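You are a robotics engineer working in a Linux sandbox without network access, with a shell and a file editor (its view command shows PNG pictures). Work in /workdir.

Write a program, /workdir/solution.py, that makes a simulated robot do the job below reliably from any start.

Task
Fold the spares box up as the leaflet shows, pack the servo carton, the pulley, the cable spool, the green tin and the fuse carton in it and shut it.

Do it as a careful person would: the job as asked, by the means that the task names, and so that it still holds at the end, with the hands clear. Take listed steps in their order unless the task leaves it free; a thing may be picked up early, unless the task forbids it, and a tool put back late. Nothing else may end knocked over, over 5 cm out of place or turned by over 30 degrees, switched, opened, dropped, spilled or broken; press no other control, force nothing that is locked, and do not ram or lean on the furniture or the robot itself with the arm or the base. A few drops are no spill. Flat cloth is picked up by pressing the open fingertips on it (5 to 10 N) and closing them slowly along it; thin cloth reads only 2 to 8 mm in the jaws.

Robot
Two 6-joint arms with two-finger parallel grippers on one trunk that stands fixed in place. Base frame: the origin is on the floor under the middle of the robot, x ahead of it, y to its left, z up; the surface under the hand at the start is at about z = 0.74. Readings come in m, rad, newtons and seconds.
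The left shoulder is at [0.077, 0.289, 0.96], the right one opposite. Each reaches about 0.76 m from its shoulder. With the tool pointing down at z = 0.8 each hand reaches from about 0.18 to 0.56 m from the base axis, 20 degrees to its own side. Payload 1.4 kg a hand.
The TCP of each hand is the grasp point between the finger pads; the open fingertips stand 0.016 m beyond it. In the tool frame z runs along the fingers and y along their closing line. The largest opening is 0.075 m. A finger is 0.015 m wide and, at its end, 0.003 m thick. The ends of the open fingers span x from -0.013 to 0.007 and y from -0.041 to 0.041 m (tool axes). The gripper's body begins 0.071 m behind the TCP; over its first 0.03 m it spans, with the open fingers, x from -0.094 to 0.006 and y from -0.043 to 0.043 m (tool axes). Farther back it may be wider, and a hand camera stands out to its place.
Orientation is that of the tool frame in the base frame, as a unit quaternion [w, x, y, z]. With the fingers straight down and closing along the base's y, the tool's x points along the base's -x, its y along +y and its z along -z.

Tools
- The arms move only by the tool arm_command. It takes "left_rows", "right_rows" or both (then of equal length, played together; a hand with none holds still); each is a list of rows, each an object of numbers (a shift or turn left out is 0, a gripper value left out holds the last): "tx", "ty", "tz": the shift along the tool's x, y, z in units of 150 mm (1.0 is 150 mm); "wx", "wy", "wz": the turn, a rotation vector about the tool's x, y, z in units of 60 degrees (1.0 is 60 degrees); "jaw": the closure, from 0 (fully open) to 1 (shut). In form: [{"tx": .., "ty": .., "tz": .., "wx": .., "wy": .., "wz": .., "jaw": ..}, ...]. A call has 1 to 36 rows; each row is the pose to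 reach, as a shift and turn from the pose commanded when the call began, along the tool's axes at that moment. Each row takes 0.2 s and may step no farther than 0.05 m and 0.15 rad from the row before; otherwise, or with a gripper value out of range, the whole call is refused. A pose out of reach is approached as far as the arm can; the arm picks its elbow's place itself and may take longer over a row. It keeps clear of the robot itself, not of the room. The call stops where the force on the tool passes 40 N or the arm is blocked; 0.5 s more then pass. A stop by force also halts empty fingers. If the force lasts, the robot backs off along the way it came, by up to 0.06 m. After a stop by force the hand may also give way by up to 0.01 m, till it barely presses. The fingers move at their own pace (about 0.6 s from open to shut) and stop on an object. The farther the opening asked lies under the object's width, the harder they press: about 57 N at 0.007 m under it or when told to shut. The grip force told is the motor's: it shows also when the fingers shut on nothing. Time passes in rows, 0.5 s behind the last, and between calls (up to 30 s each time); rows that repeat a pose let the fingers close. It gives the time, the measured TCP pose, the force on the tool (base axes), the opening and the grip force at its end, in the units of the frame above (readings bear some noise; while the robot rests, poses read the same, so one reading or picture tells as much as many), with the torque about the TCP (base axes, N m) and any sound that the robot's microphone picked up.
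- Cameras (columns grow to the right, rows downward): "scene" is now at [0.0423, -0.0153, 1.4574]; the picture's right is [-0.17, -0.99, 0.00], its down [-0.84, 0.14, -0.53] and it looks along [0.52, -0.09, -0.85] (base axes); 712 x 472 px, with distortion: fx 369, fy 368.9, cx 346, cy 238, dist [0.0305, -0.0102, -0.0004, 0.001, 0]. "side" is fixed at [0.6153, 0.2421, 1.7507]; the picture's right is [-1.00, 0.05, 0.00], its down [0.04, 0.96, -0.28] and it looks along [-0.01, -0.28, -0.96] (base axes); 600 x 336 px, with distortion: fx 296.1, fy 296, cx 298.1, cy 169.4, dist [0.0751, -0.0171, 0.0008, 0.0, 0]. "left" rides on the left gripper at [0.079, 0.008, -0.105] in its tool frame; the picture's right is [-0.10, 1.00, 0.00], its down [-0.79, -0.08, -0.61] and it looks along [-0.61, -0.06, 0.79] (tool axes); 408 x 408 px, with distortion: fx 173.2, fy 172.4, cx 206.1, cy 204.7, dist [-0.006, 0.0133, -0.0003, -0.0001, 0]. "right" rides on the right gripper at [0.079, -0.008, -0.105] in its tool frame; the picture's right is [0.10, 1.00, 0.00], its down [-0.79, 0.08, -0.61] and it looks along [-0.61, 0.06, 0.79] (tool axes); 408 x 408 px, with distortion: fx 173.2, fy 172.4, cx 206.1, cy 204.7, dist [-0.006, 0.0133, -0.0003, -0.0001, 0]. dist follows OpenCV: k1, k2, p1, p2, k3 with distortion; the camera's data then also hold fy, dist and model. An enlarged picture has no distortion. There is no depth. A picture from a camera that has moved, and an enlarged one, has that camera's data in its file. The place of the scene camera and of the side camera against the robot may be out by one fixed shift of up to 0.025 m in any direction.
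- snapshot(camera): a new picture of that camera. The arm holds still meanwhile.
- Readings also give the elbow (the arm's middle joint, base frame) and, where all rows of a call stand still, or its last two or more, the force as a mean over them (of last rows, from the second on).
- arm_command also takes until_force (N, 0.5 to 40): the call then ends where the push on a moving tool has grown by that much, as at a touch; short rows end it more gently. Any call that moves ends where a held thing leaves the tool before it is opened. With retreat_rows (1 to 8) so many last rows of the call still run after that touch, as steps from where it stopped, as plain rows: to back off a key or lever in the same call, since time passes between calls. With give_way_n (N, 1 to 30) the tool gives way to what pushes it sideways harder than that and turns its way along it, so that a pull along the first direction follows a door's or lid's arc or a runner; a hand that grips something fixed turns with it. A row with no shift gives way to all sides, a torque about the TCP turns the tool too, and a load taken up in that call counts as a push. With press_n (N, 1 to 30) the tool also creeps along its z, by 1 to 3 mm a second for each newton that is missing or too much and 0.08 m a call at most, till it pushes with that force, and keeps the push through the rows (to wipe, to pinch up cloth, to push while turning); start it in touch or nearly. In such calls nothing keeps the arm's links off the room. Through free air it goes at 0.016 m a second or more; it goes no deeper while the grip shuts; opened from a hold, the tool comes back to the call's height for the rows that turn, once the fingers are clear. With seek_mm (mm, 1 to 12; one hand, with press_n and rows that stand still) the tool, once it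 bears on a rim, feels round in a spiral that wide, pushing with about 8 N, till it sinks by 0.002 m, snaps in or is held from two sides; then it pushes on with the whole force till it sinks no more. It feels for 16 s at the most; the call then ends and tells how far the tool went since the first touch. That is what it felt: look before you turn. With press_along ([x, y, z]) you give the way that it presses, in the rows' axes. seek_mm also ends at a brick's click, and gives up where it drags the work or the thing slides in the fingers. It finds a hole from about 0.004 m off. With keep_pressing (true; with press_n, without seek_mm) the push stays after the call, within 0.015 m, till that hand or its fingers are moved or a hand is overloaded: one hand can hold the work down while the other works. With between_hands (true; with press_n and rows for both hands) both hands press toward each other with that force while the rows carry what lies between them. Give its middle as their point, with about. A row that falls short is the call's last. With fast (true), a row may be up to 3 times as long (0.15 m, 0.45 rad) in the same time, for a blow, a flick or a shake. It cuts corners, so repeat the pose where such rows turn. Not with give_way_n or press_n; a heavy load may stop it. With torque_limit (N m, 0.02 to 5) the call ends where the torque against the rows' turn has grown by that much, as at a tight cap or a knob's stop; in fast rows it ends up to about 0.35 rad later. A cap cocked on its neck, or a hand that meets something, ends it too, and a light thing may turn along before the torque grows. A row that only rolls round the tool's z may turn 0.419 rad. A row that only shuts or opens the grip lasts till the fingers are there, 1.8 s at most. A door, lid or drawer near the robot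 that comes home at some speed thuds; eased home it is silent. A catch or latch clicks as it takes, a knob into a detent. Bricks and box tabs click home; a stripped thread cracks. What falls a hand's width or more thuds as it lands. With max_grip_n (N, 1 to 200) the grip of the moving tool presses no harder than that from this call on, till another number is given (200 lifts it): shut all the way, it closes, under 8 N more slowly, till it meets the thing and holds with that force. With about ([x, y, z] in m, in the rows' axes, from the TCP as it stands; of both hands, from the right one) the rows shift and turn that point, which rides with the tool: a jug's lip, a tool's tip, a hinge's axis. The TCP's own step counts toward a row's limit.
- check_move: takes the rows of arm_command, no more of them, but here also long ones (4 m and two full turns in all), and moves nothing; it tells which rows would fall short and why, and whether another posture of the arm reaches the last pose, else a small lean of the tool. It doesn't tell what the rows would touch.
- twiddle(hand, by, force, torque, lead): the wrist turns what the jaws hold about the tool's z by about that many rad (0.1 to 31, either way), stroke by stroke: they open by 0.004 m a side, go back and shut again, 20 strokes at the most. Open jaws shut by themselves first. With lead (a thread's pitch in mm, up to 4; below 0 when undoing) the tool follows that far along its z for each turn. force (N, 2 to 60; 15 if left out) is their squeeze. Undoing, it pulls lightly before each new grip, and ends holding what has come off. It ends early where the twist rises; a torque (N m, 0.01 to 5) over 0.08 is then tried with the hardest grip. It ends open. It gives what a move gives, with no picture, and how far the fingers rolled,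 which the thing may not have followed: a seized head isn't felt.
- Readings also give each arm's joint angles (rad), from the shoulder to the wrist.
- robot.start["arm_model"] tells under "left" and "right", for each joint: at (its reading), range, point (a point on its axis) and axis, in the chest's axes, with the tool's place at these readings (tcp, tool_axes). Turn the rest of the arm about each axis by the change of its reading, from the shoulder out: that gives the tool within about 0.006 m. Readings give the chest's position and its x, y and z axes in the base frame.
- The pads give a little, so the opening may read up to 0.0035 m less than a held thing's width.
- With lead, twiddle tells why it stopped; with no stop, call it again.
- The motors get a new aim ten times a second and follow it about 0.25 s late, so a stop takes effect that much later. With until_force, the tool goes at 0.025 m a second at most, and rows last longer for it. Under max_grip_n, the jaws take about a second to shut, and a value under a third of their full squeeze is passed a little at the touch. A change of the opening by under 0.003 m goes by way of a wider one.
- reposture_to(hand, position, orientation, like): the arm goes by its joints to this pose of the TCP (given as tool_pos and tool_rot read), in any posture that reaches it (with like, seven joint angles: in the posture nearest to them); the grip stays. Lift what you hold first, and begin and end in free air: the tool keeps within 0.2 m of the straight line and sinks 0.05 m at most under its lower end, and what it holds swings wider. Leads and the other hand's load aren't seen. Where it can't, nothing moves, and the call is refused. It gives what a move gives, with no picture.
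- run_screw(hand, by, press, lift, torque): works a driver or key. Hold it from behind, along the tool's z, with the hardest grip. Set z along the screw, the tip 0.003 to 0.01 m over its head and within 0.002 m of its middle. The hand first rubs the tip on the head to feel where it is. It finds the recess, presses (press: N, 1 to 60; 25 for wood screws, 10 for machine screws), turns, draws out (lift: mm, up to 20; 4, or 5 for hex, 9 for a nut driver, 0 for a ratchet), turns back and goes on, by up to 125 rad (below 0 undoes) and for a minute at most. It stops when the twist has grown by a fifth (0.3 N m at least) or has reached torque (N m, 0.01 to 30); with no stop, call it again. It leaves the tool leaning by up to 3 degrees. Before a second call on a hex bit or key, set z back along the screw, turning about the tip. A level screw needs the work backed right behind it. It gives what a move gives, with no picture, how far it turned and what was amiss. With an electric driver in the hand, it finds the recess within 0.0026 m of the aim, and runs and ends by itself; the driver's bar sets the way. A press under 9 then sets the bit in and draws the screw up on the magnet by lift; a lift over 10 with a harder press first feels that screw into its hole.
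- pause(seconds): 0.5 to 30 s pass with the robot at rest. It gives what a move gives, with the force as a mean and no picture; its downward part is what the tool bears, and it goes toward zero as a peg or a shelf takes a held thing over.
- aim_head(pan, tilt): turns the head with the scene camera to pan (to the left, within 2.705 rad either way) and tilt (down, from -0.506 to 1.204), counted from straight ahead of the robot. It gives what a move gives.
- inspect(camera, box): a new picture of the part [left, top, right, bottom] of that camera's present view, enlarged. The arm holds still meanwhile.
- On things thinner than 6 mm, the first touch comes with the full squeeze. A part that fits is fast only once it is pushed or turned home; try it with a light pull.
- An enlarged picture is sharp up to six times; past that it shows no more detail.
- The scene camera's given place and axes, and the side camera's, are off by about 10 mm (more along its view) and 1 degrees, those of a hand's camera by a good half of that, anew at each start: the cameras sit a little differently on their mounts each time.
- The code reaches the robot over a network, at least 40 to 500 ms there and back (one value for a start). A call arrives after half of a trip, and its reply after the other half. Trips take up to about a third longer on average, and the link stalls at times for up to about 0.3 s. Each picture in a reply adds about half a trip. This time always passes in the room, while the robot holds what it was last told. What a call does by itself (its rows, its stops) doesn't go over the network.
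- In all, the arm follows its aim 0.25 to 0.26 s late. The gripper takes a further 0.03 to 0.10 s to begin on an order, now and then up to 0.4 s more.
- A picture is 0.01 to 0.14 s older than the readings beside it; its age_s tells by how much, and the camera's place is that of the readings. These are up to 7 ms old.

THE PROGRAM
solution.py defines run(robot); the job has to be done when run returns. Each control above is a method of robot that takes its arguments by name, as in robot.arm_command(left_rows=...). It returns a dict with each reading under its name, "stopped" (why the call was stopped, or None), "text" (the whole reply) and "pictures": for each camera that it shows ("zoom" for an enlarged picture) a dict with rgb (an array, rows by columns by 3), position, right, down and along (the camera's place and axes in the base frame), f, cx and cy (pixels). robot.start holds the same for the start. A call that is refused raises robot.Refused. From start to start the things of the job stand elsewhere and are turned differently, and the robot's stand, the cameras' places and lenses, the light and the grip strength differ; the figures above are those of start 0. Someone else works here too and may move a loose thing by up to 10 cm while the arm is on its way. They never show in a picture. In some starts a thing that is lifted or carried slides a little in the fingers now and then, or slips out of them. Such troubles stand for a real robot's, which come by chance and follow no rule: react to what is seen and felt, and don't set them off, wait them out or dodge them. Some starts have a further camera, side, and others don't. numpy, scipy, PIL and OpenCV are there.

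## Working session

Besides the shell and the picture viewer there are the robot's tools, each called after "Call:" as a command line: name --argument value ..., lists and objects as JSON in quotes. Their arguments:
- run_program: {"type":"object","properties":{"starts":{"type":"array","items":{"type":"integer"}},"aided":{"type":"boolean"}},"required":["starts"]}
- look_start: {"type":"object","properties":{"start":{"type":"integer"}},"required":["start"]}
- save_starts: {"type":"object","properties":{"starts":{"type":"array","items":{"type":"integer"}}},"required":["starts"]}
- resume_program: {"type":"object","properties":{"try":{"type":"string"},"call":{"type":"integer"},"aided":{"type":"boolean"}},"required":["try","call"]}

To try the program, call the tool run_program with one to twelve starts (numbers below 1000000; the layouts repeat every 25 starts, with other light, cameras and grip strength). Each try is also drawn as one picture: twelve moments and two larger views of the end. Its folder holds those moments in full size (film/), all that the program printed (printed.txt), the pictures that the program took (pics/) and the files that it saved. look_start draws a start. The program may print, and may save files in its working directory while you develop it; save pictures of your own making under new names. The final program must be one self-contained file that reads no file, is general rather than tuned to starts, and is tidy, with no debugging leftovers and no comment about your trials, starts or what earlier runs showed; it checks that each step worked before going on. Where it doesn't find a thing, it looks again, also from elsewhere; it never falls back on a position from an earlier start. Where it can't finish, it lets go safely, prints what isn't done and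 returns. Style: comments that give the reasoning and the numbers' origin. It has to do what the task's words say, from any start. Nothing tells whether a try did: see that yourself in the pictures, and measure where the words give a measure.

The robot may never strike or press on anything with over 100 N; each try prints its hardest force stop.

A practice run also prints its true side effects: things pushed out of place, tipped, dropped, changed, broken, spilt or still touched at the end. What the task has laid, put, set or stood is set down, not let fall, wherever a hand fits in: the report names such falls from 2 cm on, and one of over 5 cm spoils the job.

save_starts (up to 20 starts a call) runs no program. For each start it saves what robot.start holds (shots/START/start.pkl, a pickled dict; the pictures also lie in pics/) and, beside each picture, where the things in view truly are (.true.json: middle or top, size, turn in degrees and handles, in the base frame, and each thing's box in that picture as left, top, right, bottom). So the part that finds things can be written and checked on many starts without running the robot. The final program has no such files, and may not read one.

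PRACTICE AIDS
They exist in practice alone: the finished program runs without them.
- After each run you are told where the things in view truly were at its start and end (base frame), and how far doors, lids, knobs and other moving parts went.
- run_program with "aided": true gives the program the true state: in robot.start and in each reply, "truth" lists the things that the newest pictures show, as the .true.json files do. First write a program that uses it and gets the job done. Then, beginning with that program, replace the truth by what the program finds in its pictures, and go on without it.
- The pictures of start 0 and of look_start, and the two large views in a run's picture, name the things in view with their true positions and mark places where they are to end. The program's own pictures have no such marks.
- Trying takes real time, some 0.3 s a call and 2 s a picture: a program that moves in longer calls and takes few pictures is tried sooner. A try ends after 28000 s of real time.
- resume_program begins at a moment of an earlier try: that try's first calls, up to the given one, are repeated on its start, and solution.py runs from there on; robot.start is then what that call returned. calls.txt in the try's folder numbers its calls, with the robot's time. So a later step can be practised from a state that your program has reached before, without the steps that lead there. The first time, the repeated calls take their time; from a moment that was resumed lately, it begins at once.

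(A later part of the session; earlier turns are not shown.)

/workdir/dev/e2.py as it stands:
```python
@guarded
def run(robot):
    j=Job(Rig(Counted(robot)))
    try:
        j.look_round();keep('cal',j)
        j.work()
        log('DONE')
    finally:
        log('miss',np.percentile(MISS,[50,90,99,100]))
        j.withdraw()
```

```bash
cd /workdir/dev; ls; cat mk.sh; wc -l p*.py d0.py e2.py e3.py
```

```text
a.png
b.png
base.py
cal1.py
cal2.py
cal3.py
cal4.pkl
cal4.py
cal5.py
counter.txt
d0.py
dbg.py
e1.py
e2.py
e3.py
e4.py
e5.py
e6.py
e7.py
e8.py
ed.py
exp1.py
exp2.py
geo.py
kin.py
lg.sh
lib.py
lib_old.py
m0.png
m1.png
m18.png
m9.png
mk.sh
mm.py
mont.py
o1
o2
old
p1_geom.py
p2_box.py
p3_rig.py
p4_cal.py
p4_room.py
p5_plan.py
p6_fold.py
p6_lid.py
p6_things.py
p7_job.py
p8_pack.py
rect.png
rect.py
s3.py
s5.py
sim2.py
sim4.py
sm.sh
summ.py
t1.py
t10.py
t11.py
t12.py
t13.py
t14.py
t15.py
t16.py
t17.py
t18.py
t19.py
t2.py
t20.py
t21.py
t22.py
t23.py
t24.py
t25.py
t26.py
t27.py
t28.py
t29.py
t3.py
t30.py
t31.py
t32.py
t33.py
t34.py
t35.py
t4.py
t5.py
t6.py
t7.py
t8.py
t9.py
t_ik.py
top.py
vis0.py
#!/bin/sh
cd /workdir/dev; cat p1_geom.py p2_box.py p3_rig.py p4_room.py p5_plan.py p4_cal.py p6_fold.py p6_lid.py p6_things.py p7_job.py p8_pack.py d0.py "$@" > ../solution.py; python3 -m py_compile ../solution.py
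   244 p1_geom.py
   271 p2_box.py
   217 p3_rig.py
   153 p4_cal.py
   180 p4_room.py
   399 p5_plan.py
   334 p6_fold.py
   100 p6_lid.py
   178 p6_things.py
   605 p7_job.py
   292 p8_pack.py
    93 d0.py
    10 e2.py
    42 e3.py
  3118 total
```

```bash
cd /workdir/dev; cat p5_plan.py
```

```text
# ---------------------------------------------------------------- room to move
# The hand as balls (x, y, z, radius) in the tool's frame, measured on pictures of it. A finger is a
# wedge, 68 mm long and 98 mm wide at its root; y counts from its pad.

FINGER_BALLS = np.array([[-10, 6, -38, 14], [-5, 14, -70, 14], [-32, 12, -62, 17], [-58, 14, -72, 16], [-84, 14, -76, 16]], float)
BODY_BALLS = np.array([[-16, 24, -92, 24], [-16, -24, -92, 24], [-76, 24, -92, 24], [-76, -24, -92, 24], [-46, 0, -132, 32],
                       [-46, 0, -182, 36], [15, 0, -135, 9], [50, 0, -135, 9], [85, 0, -132, 20]], float)
HAND_BALLS = np.concatenate([FINGER_BALLS, FINGER_BALLS * [1, -1, 1, 1], BODY_BALLS])
OPENS = np.repeat([0.5, -0.5, 0.0], [5, 5, 9])
RADII = np.r_[HAND_BALLS[:, 3], 36, 36, [46] * 5]
# The shut fingers' two outer faces over their first 40 mm.
NOSE = np.array([[5 - part * (10 + 0.85 * d), s * (3 + 0.3 * d), -d] for d in np.arange(0, 41, 2.0)
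                 for part in (0, 0.33, 0.67, 1) for s in (1, -1)])
# Room (mm) that is all a move could wish for, and the least that it may have.
AMPLE, TIGHT = 25.0, 6.0


def hand_balls(T, jaw):
    return apply_each(T, HAND_BALLS[:, :3] + np.asarray(jaw)[..., None, None] * OPENS[:, None] * EY)


def arm_balls(hand, q, jaw):
    """The middles of the balls of hand, wrist motor and forearm; RADII go with them."""
    T, p, a = chain(hand, q)
    motor = p[..., 4:5, :] + SIDE[hand] * a[..., 4:5, :] * [[45], [78]]
    forearm = p[..., 3:4, :] + (p[..., 2:3, :] - p[..., 3:4, :]) * np.linspace(0, 1, 5)[:, None]
    return np.concatenate([hand_balls(T, jaw), motor, forearm], -2)


def between(a, b):
    """The least gap between each arm in a and any arm in b (arrays of arm_balls)."""
    b = b.reshape(-1, len(RADII), 3)
    gaps = cdist(a.reshape(-1, 3), b.reshape(-1, 3)) - np.tile(RADII, len(b))
    return (gaps.min(1).reshape(a.shape[:-1]) - RADII).min(-1)


class Sweep:
    """The space that a hand takes up at these tool poses."""

    def __init__(self, poses, jaw):
        self.middles = cKDTree(hand_balls(np.array(poses), jaw).reshape(-1, 3))

    def distance(self, points):
        return self.middles.query(points, distance_upper_bound=60)[0] - 32


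def other(hand):
    return 'right' if hand == 'left' else 'left'


def parked(hand):
    """Beside the work, out of the scene camera's view of it and of the other hand's way."""
    return pose([250, 280, 960] if hand == 'left' else [230, -480, 970], axes(-UP, [-1, 0, 0]))


PARKED = {hand: arm_balls(hand, joints_for(hand, parked(hand)), 75) for hand in SIDE}


def box_points(angles, without=(), also=()):
    """A search tree of points on the panels that stand off the table, at these angles and any further sets."""
    found = [np.zeros((1, 3)) - 1000]
    for poses, (k, name) in itertools.product(map(panel_poses, (angles, *also)), enumerate(PANELS)):
        if name not in without:
            rim = RIM[RIM_OWNER == k][::5]
            points = apply(poses[name], np.concatenate([rim.mean(0) + (rim - rim.mean(0)) * s for s in (1, 0.7, 0.35)]))
            found.append(points[points[:, 2] > 8])
    return cKDTree(np.concatenate(found))


class Way:
    """One way to do a move: its keys in the box frame, a cost for being unusual, and the caller's details."""

    def __init__(self, keys, cost=0.0, hands=tuple(SIDE), **details):
        self.keys, self.cost, self.hands = keys, cost, hands
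        self.__dict__.update(details)


class Ways:
    """The ways to do one move that keep the hand clear of the box's own walls, cheapest first."""

    def __init__(self, ways, walls, during=slice(None)):
        """For a helping hand, 'during' tells at which of the working hand's keys it is there."""
        self.during = during
        ways = sorted(ways, key=lambda way: way.cost)
        T = np.array([[key.T for key in way.keys] for way in ways]).reshape(len(ways), -1 if ways else 1, 4, 4)
        jaw = np.array([[key.jaw for key in way.keys] for way in ways], float).reshape(T.shape[:2])
        balls = hand_balls(T, jaw)
        clear = (np.minimum(walls.query(balls, distance_upper_bound=60)[0], balls[..., 2]) + 8 - HAND_BALLS[:, 3]).min((1, 2))
        keep = np.nonzero(clear >= TIGHT)[0]
        self.ways, self.T, self.jaw = [ways[i] for i in keep], T[keep], jaw[keep]
        self.load = np.array([[key.load for key in way.keys] for way in self.ways])
        self.cost = np.array([way.cost for way in self.ways])
        self.clear = {hand: np.minimum(clear[keep], [AMPLE * (hand in way.hands) for way in self.ways]) for hand in SIDE}

    def margins(self, model, room, boxes):
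        """The least room of each way at each box pose, or without a room only what the joints leave.

        0.01 rad of joint range counts as 1.5 mm. A hand may bear down only where there is table.
        """
        margin = np.tile(self.clear[model.hand], (len(boxes), 1))
        # Most ways are out of reach at most places, so each key is tried only where the ones before it passed.
        for k in range(self.T.shape[1]):
            b, w = np.nonzero(margin >= TIGHT)
            margin[b, w] = np.minimum(margin[b, w], 150 * model.slack(model.joints_for(boxes[b] @ self.T[w, k - 1])))
        b, w = np.nonzero(margin >= TIGHT)
        if len(b):
            T = boxes[b, None] @ self.T[w]
            q = model.joints_for(T)
            sent = self.sent(model, q, boxes[b], w)
            # The controller takes an arm for blocked if it stays about 0.12 m or 0.4 rad from its aim.
            aim = model.foot(model.x) @ chain(model.hand, sent + model.x[:6])[0]
            turn = np.arccos(np.clip(((aim * T)[..., :3, :3].sum((-1, -2)) - 1) / 2, -1, 1))
            strain = np.maximum(np.linalg.norm((aim - T)[..., :3, 3], axis=-1), 310 * turn)
            left = [150 * slack(sent) + TIGHT, 1.5 * (112 - strain) + TIGHT]
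            if room is not None:
                balls = arm_balls(model.hand, q, self.jaw[w])
                left += [room.margin(balls), between(balls, PARKED[other(model.hand)]) - 12,
                         (from_body(arm_balls(model.hand, sent, self.jaw[w])) - RADII).min(-1) + TIGHT,
                         np.where(self.load[w, :, 2] < -7, on_map(room.support, T[..., :3, 3]) + 15, AMPLE)]
            margin[b, w] = np.minimum(margin[b, w], np.min(left, axis=(0, 2)))
        return margin

    def sent(self, model, q, boxes, which):
        """The postures that are sent for these ways. They lie well beyond the true ones, and the controller checks them."""
        turn = np.swapaxes(boxes[..., :3, :3], -1, -2)
        return q - model.x[:6] + Arm.spring(model.hand, q, self.load[which, :, :3] @ turn, self.load[which, :, 3:] @ turn)

    def scores(self, model, room, boxes):
        """The best score at each box pose: a way's least room less its cost.

        The ways are taken in batches, cheapest first, and only where they could still do better.
        """
        best = np.full(len(boxes), -np.inf)
        for first in range(0, len(self.ways), 24):
            some = self.only(np.argsort(self.cost, kind='stable')[first:first + 24])
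            open_ = np.nonzero(best < min((some.clear[model.hand] - some.cost).max(), 21) - 1)[0]
            for part in np.array_split(open_, 1 + len(open_) * some.jaw.size // 20000):
                margins = some.margins(model, room, boxes[part])
                best[part] = np.maximum(best[part], np.where(margins >= TIGHT, margins - some.cost, -np.inf).max(1))
        return best

    def shuffle(self, failures):
        """Upsets the order of the ways after a failure, so that the same one isn't tried over and over."""
        self.cost = self.cost + np.random.default_rng(failures).uniform(0, 3 * failures, len(self.cost))

    def only(self, which):
        some = copy.copy(self)
        some.ways, some.clear = [self.ways[i] for i in which], {hand: clear[which] for hand, clear in self.clear.items()}
        some.T, some.jaw, some.load, some.cost = self.T[which], self.jaw[which], self.load[which], self.cost[which]
        return some

    def balls(self, model, box, which):
        """The arm's balls as they truly are, and as the controller takes them to be."""
        q = model.joints_for(box @ self.T[which])
        return [arm_balls(model.hand, joints, self.jaw[which]) for joints in (q, self.sent(model, q, box, which))]


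class Choice:
    def __init__(self, score, hand, way, helps=()):
        self.score, self.hand, self.way, self.helps = score, hand, way, helps


def choose(rig, room, box, ways, helps=()):
    """The best hand and way at this box pose, with a way for each thing that the other hand has to do meanwhile.

    The score is the least room less the costs. Returns None if nothing leaves TIGHT.
    """
    best = None
    for hand, arm in rig.arms.items():
        margin, model, offers = ways.margins(arm.model, room, box[None])[0], rig[other(hand)].model, []
        order = [i for i in np.argsort(ways.cost - margin, kind='stable') if margin[i] >= TIGHT]
        for task in helps if order else ():
            left = task.margins(model, room, box[None])[0]
            free = np.nonzero(left >= TIGHT)[0]
            free = free[np.argsort((task.cost - left)[free], kind='stable')]
            # The cheapest ways are much alike, so some of the rest go with them.
            free = np.r_[free[:90], free[90::1 + len(free) // 90]]
            if not len(free):
                order = []
                break
            offers.append((task.only(free), left[free], task.balls(model, box, free)))
        for i in order[:12]:
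            score, picked = margin[i] - ways.cost[i], []
            if best and score <= best.score:
                break
            for task, left, balls in offers:
                # The controller itself keeps the arms about 8 mm further apart than the balls do.
                true, sent = (own[task.during] for own in ways.balls(arm.model, box, i))
                apart = np.minimum(between(balls[0], true).min(-1) - 4, between(balls[1][:, -1], sent) - 8)
                both = np.minimum(np.minimum(left, margin[i]), apart)
                scores = np.where(both >= TIGHT, both - ways.cost[i] - task.cost, -np.inf)
                score, picked = min(score, scores.max()), picked + [task.ways[scores.argmax()]]
            if score > (best.score if best else -np.inf):
                best = Choice(score, hand, ways.ways[i], picked)
    return best


def route(rig, room, hand, goal, jaw, walls=None):
    """Tool poses that take a hand to a goal through free air, straight in its joints or by one detour.

    walls(points) gives the distance to the box. A thing is carried low, so that it has not far to fall if it slips.
    """
    arm, partner, load = rig[hand], rig[other(hand)], rig[hand].load
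    a, b = arm.model.joints_for(arm.key.T), arm.model.joints_for(goal)
    standing = arm_balls(partner.hand, partner.model.joints_for(partner.at), partner.width)

    def margin(q):
        balls, tips = arm_balls(hand, q, jaw), apply_each(chain(hand, q)[0], np.zeros((1, 3)) if load is None else load)
        room_left = np.minimum(np.minimum(room.margin(balls), between(balls, standing) - 8), 150 * arm.model.slack(q) + 10)
        tip_room = np.minimum(tips[..., 2] - TABLE_Z, room.distance(tips))
        if walls is not None:
            room_left = np.minimum(room_left, (walls(balls) + 8 - RADII).min(-1))
            tip_room = np.minimum(tip_room, walls(tips))
        return np.minimum(room_left, tip_room.min(-1) - jaw / 4 - 5 if load is None else 2 * tip_room.min(-1))

    # Near its ends a route need have no more room than the ends themselves.
    s = np.linspace(0, 1, 13)[1:, None]
    ends = margin(np.array([a, b]))
    wanted = np.minimum(AMPLE, np.minimum(ends[0] - 2 + 3 * np.arange(24), ends[1] - 2 + 3 * np.arange(24)[::-1]))
    rng, best = np.random.default_rng(0), None
    for count, width in ((1, 0.0), (60, 0.12), (150, 0.3), (400, 0.55)):
        part = rng.uniform(0.1, 0.9, (count, 1)) if width else np.array([[0.5]])
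        via = a + part * (b - a) + rng.normal(size=(count, 6)) * width * [1, 1, 1, 1, 1, 2]
        q = np.concatenate([a + s * (via - a)[:, None], via[:, None] + s * (b - via)[:, None]], 1)
        lack = np.maximum(wanted - margin(q), 0).max(1)
        length = np.linalg.norm(via - a, axis=1) + np.linalg.norm(b - via, axis=1)
        i = np.argmin(lack + length)
        if best is None or lack[i] < best[0]:
            best = lack[i], q[i]
        if best[0] < 1:
            break
    if best[0] > AMPLE - TIGHT:
        raise Failed(f'the {hand} hand has no clear way to {np.round(goal[:3, 3])}')
    steps = int(np.clip(np.abs(np.diff(best[1], axis=0)).max(1).sum() / 0.26, 1, 12))
    return list(arm.model.foot(arm.model.x) @ chain(hand, best[1][np.linspace(-1, 23, 2 * steps + 1)[1:].round().astype(int)])[0])


def travel(rig, room, hand, key, walls=None):
    arm = rig[hand]
    arm.trim = np.zeros(6)
    jaw = arm.key.jaw if key.jaw is None else key.jaw
    for attempt in range(2):
        if attempt and arm.load is not None:
            break
        if attempt:
            rig.jump(hand, arm.at)
        if not rig.move(hand, *[Key(T, jaw) for T in route(rig, room, hand, key.T, max(jaw, arm.width), walls)],
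                        step=40.0, turn=7.5, hold=1):
            if arm.adrift:
                rig.jump(hand, key.T)
            return
    raise Failed(f'the {hand} hand met something on its way')


# ---------------------------------------------------------------- where to put the box
# No one place on the table suits all folds, so the box is slid about between them. These are the places
# (x, y, yaw) that are considered; every second one along each axis is tried for working at.

PLACES = np.stack(np.meshgrid(np.arange(200.0, 561, 20), np.arange(-340.0, 261, 20), np.arange(-180.0, 180, 10), indexing='ij'), -1)
# Points of the box that have to stay over the table, and by how much.
FEET, FOOTING = np.array([[0.0, 0, 0], [-90, 110, 0], [90, 110, 0], [0, 240, 0]]), np.array([40.0, -15, -15, 0])


def outline(*shapes):
    """Points on the rims of all panels, for each of these sets of angles."""
    found = []
    for angles in shapes:
        poses = panel_poses(angles)
        found += [apply(poses[name], np.concatenate([mid_plane(PANELS[name][3]), RIM[RIM_OWNER == k][::45]])) for k, name in enumerate(PANELS)]
    found = np.concatenate(found)
    return found[np.unique(np.round(found / 12), axis=0, return_index=True)[1]]


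def box_margin(room, boxes, points):
    """The room that the box itself has. It may come closer to things than a hand, except to the tray, which a touch drags along."""
    footing = (on_map(room.support, apply_each(boxes, FEET)) - FOOTING).min(-1)
    points = apply_each(boxes, points)
    gaps = np.min([space.distance(points).min(-1) for space in (room, *room.reserved)] + [block.distance(points).min(-1) - 18 for block in room.blocks], axis=0)
    return np.minimum(np.minimum(gaps + 8, footing), AMPLE)


class Step:
    """A move as it is planned: its ways, those of the helping hand, and the box's shapes on the way."""

    def __init__(self, ways, *shapes, helps=()):
        self.ways, self.helps, self.points = ways, helps, outline(*shapes)

    def choose(self, rig, room, box):
        margin = box_margin(room, box, self.points)
        choice = choose(rig, room, box, self.ways, self.helps) if margin > 0 else None
        if choice:
            choice.score -= (AMPLE - margin) / 3
        return choice

    def hopes(self, rig, room, boxes):
        """What the score can be at best at each box pose, from the joints' ranges alone."""
        margin, hopes = box_margin(room, boxes, self.points), np.full(len(boxes), -np.inf)
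        fits = margin > 0
        for hand in SIDE if fits.any() else ():
            scores = self.ways.scores(rig[hand].model, None, boxes[fits])
            for task in self.helps:
                scores = np.minimum(scores, task.scores(rig[other(hand)].model, None, boxes[fits]))
            hopes[fits] = np.maximum(hopes[fits], scores)
        return hopes - (AMPLE - margin) / 3


class Slides:
    """The shortest slides from a box pose to all PLACES. Ten degrees count as 30 mm, and tight spots many times over."""

    def __init__(self, rig, room, box, angles, grips):
        self.start, self.places = np.array([*box[:2, 3], yaw_of(box)]), PLACES.reshape(-1, 3)
        # The lid's corners move by nearly 60 mm from one yaw to the next, so each place stands for its whole sweep.
        swept = np.concatenate([outline(angles) @ rot(UP, deg) for deg in (-3.3, 0, 3.3)])
        margin = box_margin(room, on_table(*self.places.T), swept)
        free = margin > -10
        reach = np.max([grips.scores(arm.model, room, on_table(*self.places[free].T)) for arm in rig.arms.values()], axis=0)
        margin[free] = np.clip(reach + 4, -30, margin[free])
        off = self.places - self.start
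        first = np.argmin(np.linalg.norm(np.c_[off[:, :2], 3 * wrap(off[:, 2])], axis=1) - margin / 2)
        weight = np.where(margin >= min(3, margin[first]), 1 + np.exp((18 - margin) / 4), np.inf)
        index, edges = np.arange(len(margin)).reshape(PLACES.shape[:3]), []
        padded = np.pad(index, ((1, 1), (1, 1), (0, 0)), mode='edge')
        for i, j, k in itertools.product((-1, 0, 1), repeat=3):
            a, b = index.ravel(), np.roll(padded, (i, j, k), (0, 1, 2))[1:-1, 1:-1].ravel()
            a, b = a[a != b], b[a != b]
            step = self.places[a] - self.places[b]
            edges.append(np.c_[a, b, np.linalg.norm(np.c_[step[:, :2], 3 * wrap(step[:, 2])], axis=1) * (weight[a] + weight[b]) / 2])
        edges = np.concatenate(edges)
        a, b, cost = np.unique(edges[np.isfinite(edges[:, 2])], axis=0).T
        graph = coo_matrix((cost, (a.astype(int), b.astype(int))), shape=(len(margin),) * 2)
        self.cost, self.before = dijkstra(graph.tocsr(), indices=first, return_predecessors=True)

    def stops(self):
        index = np.arange(len(self.cost)).reshape(PLACES.shape[:3])[::2, ::2, ::2].ravel()
        return index[np.isfinite(self.cost[index])]

    def poses(self, index):
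        return on_table(*self.places[index].T)

    def path(self, index):
        """The box poses on the way to a place, with the grid's corners rounded off."""
        chain_ = [index]
        while self.before[chain_[-1]] >= 0:
            chain_.append(self.before[chain_[-1]])
        path = np.vstack([self.start, self.places[chain_[::-1]]])
        path[:, 2] = np.degrees(np.unwrap(np.radians(path[:, 2])))
        for _ in range(2):
            path[1:-1] = (path[:-2] + 2 * path[1:-1] + path[2:]) / 4
        return on_table(*path.T)


class Shifts(Slides):
    """Straight slides without a turn, which is all that fingertips pressed on the flat blank can do."""

    def __init__(self, rig, room, box, angles, grips):
        self.start = np.array([*box[:2, 3], yaw_of(box)])
        self.places = self.start + [(x, y, 0) for x in range(-160, 161, 20) for y in range(-160, 161, 20)]
        points, self.cost = outline(angles), np.linalg.norm(self.places - self.start, axis=1)
        for i in range(len(self.cost)):
            margin = box_margin(room, self.path(i), points)
            reach = max(grips.margins(arm.model, room, self.path(i)).min(0).max() for arm in rig.arms.values())
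            if margin.min() < min(3, margin[0] - 2) or reach < TIGHT:
                self.cost[i] = np.inf

    def stops(self):
        return np.nonzero(np.isfinite(self.cost))[0]

    def path(self, index):
        return on_table(*np.linspace(self.start, self.places[index], 5).T)


def worth(score):
    """What a step's score adds to a place: nothing if it can't be done, and no more beyond an easy 20."""
    return np.where(np.isfinite(score), np.clip(score + 4, 1, 24), 0)


def best_place(rig, room, slides, steps, later, toll):
    """The path to the place that suits these steps best, and the later ones if it can, and their scores there.

    toll is what each mm of sliding takes off a place's worth.
    """
    stops, weights = slides.stops(), np.r_[[1.0] * len(steps), [0.3] * len(later)]
    scores = np.array([step.hopes(rig, room, slides.poses(stops)) for step in steps + later])
    toll, exact = toll * 300 * np.log1p(slides.cost[stops] / 300), np.zeros(scores.shape, bool)
    # The best-looking place is worked out exactly, step by step, till it stays the best.
    while len(stops):
        first = worth(scores[:len(steps)]).max(0)
        value = np.where(first > 0, 2 * first + weights @ worth(scores) - toll, -np.inf)
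        i = value.argmax()
        if np.isinf(value[i]):
            break
        todo = np.nonzero(~exact[:, i] & np.isfinite(scores[:, i]))[0]
        if not len(todo):
            log('place', ints(slides.places[stops[i]]), ints(scores[:, i]), 'evals', exact.sum(), 'cost', round(slides.cost[stops[i]]))
            return slides.path(stops[i]), scores[:len(steps), i]
        choice = (steps + later)[todo[0]].choose(rig, room, slides.poses(stops[i]))
        scores[todo[0], i], exact[todo[0], i] = choice.score if choice else -np.inf, True
    return None, np.array([-np.inf])
```

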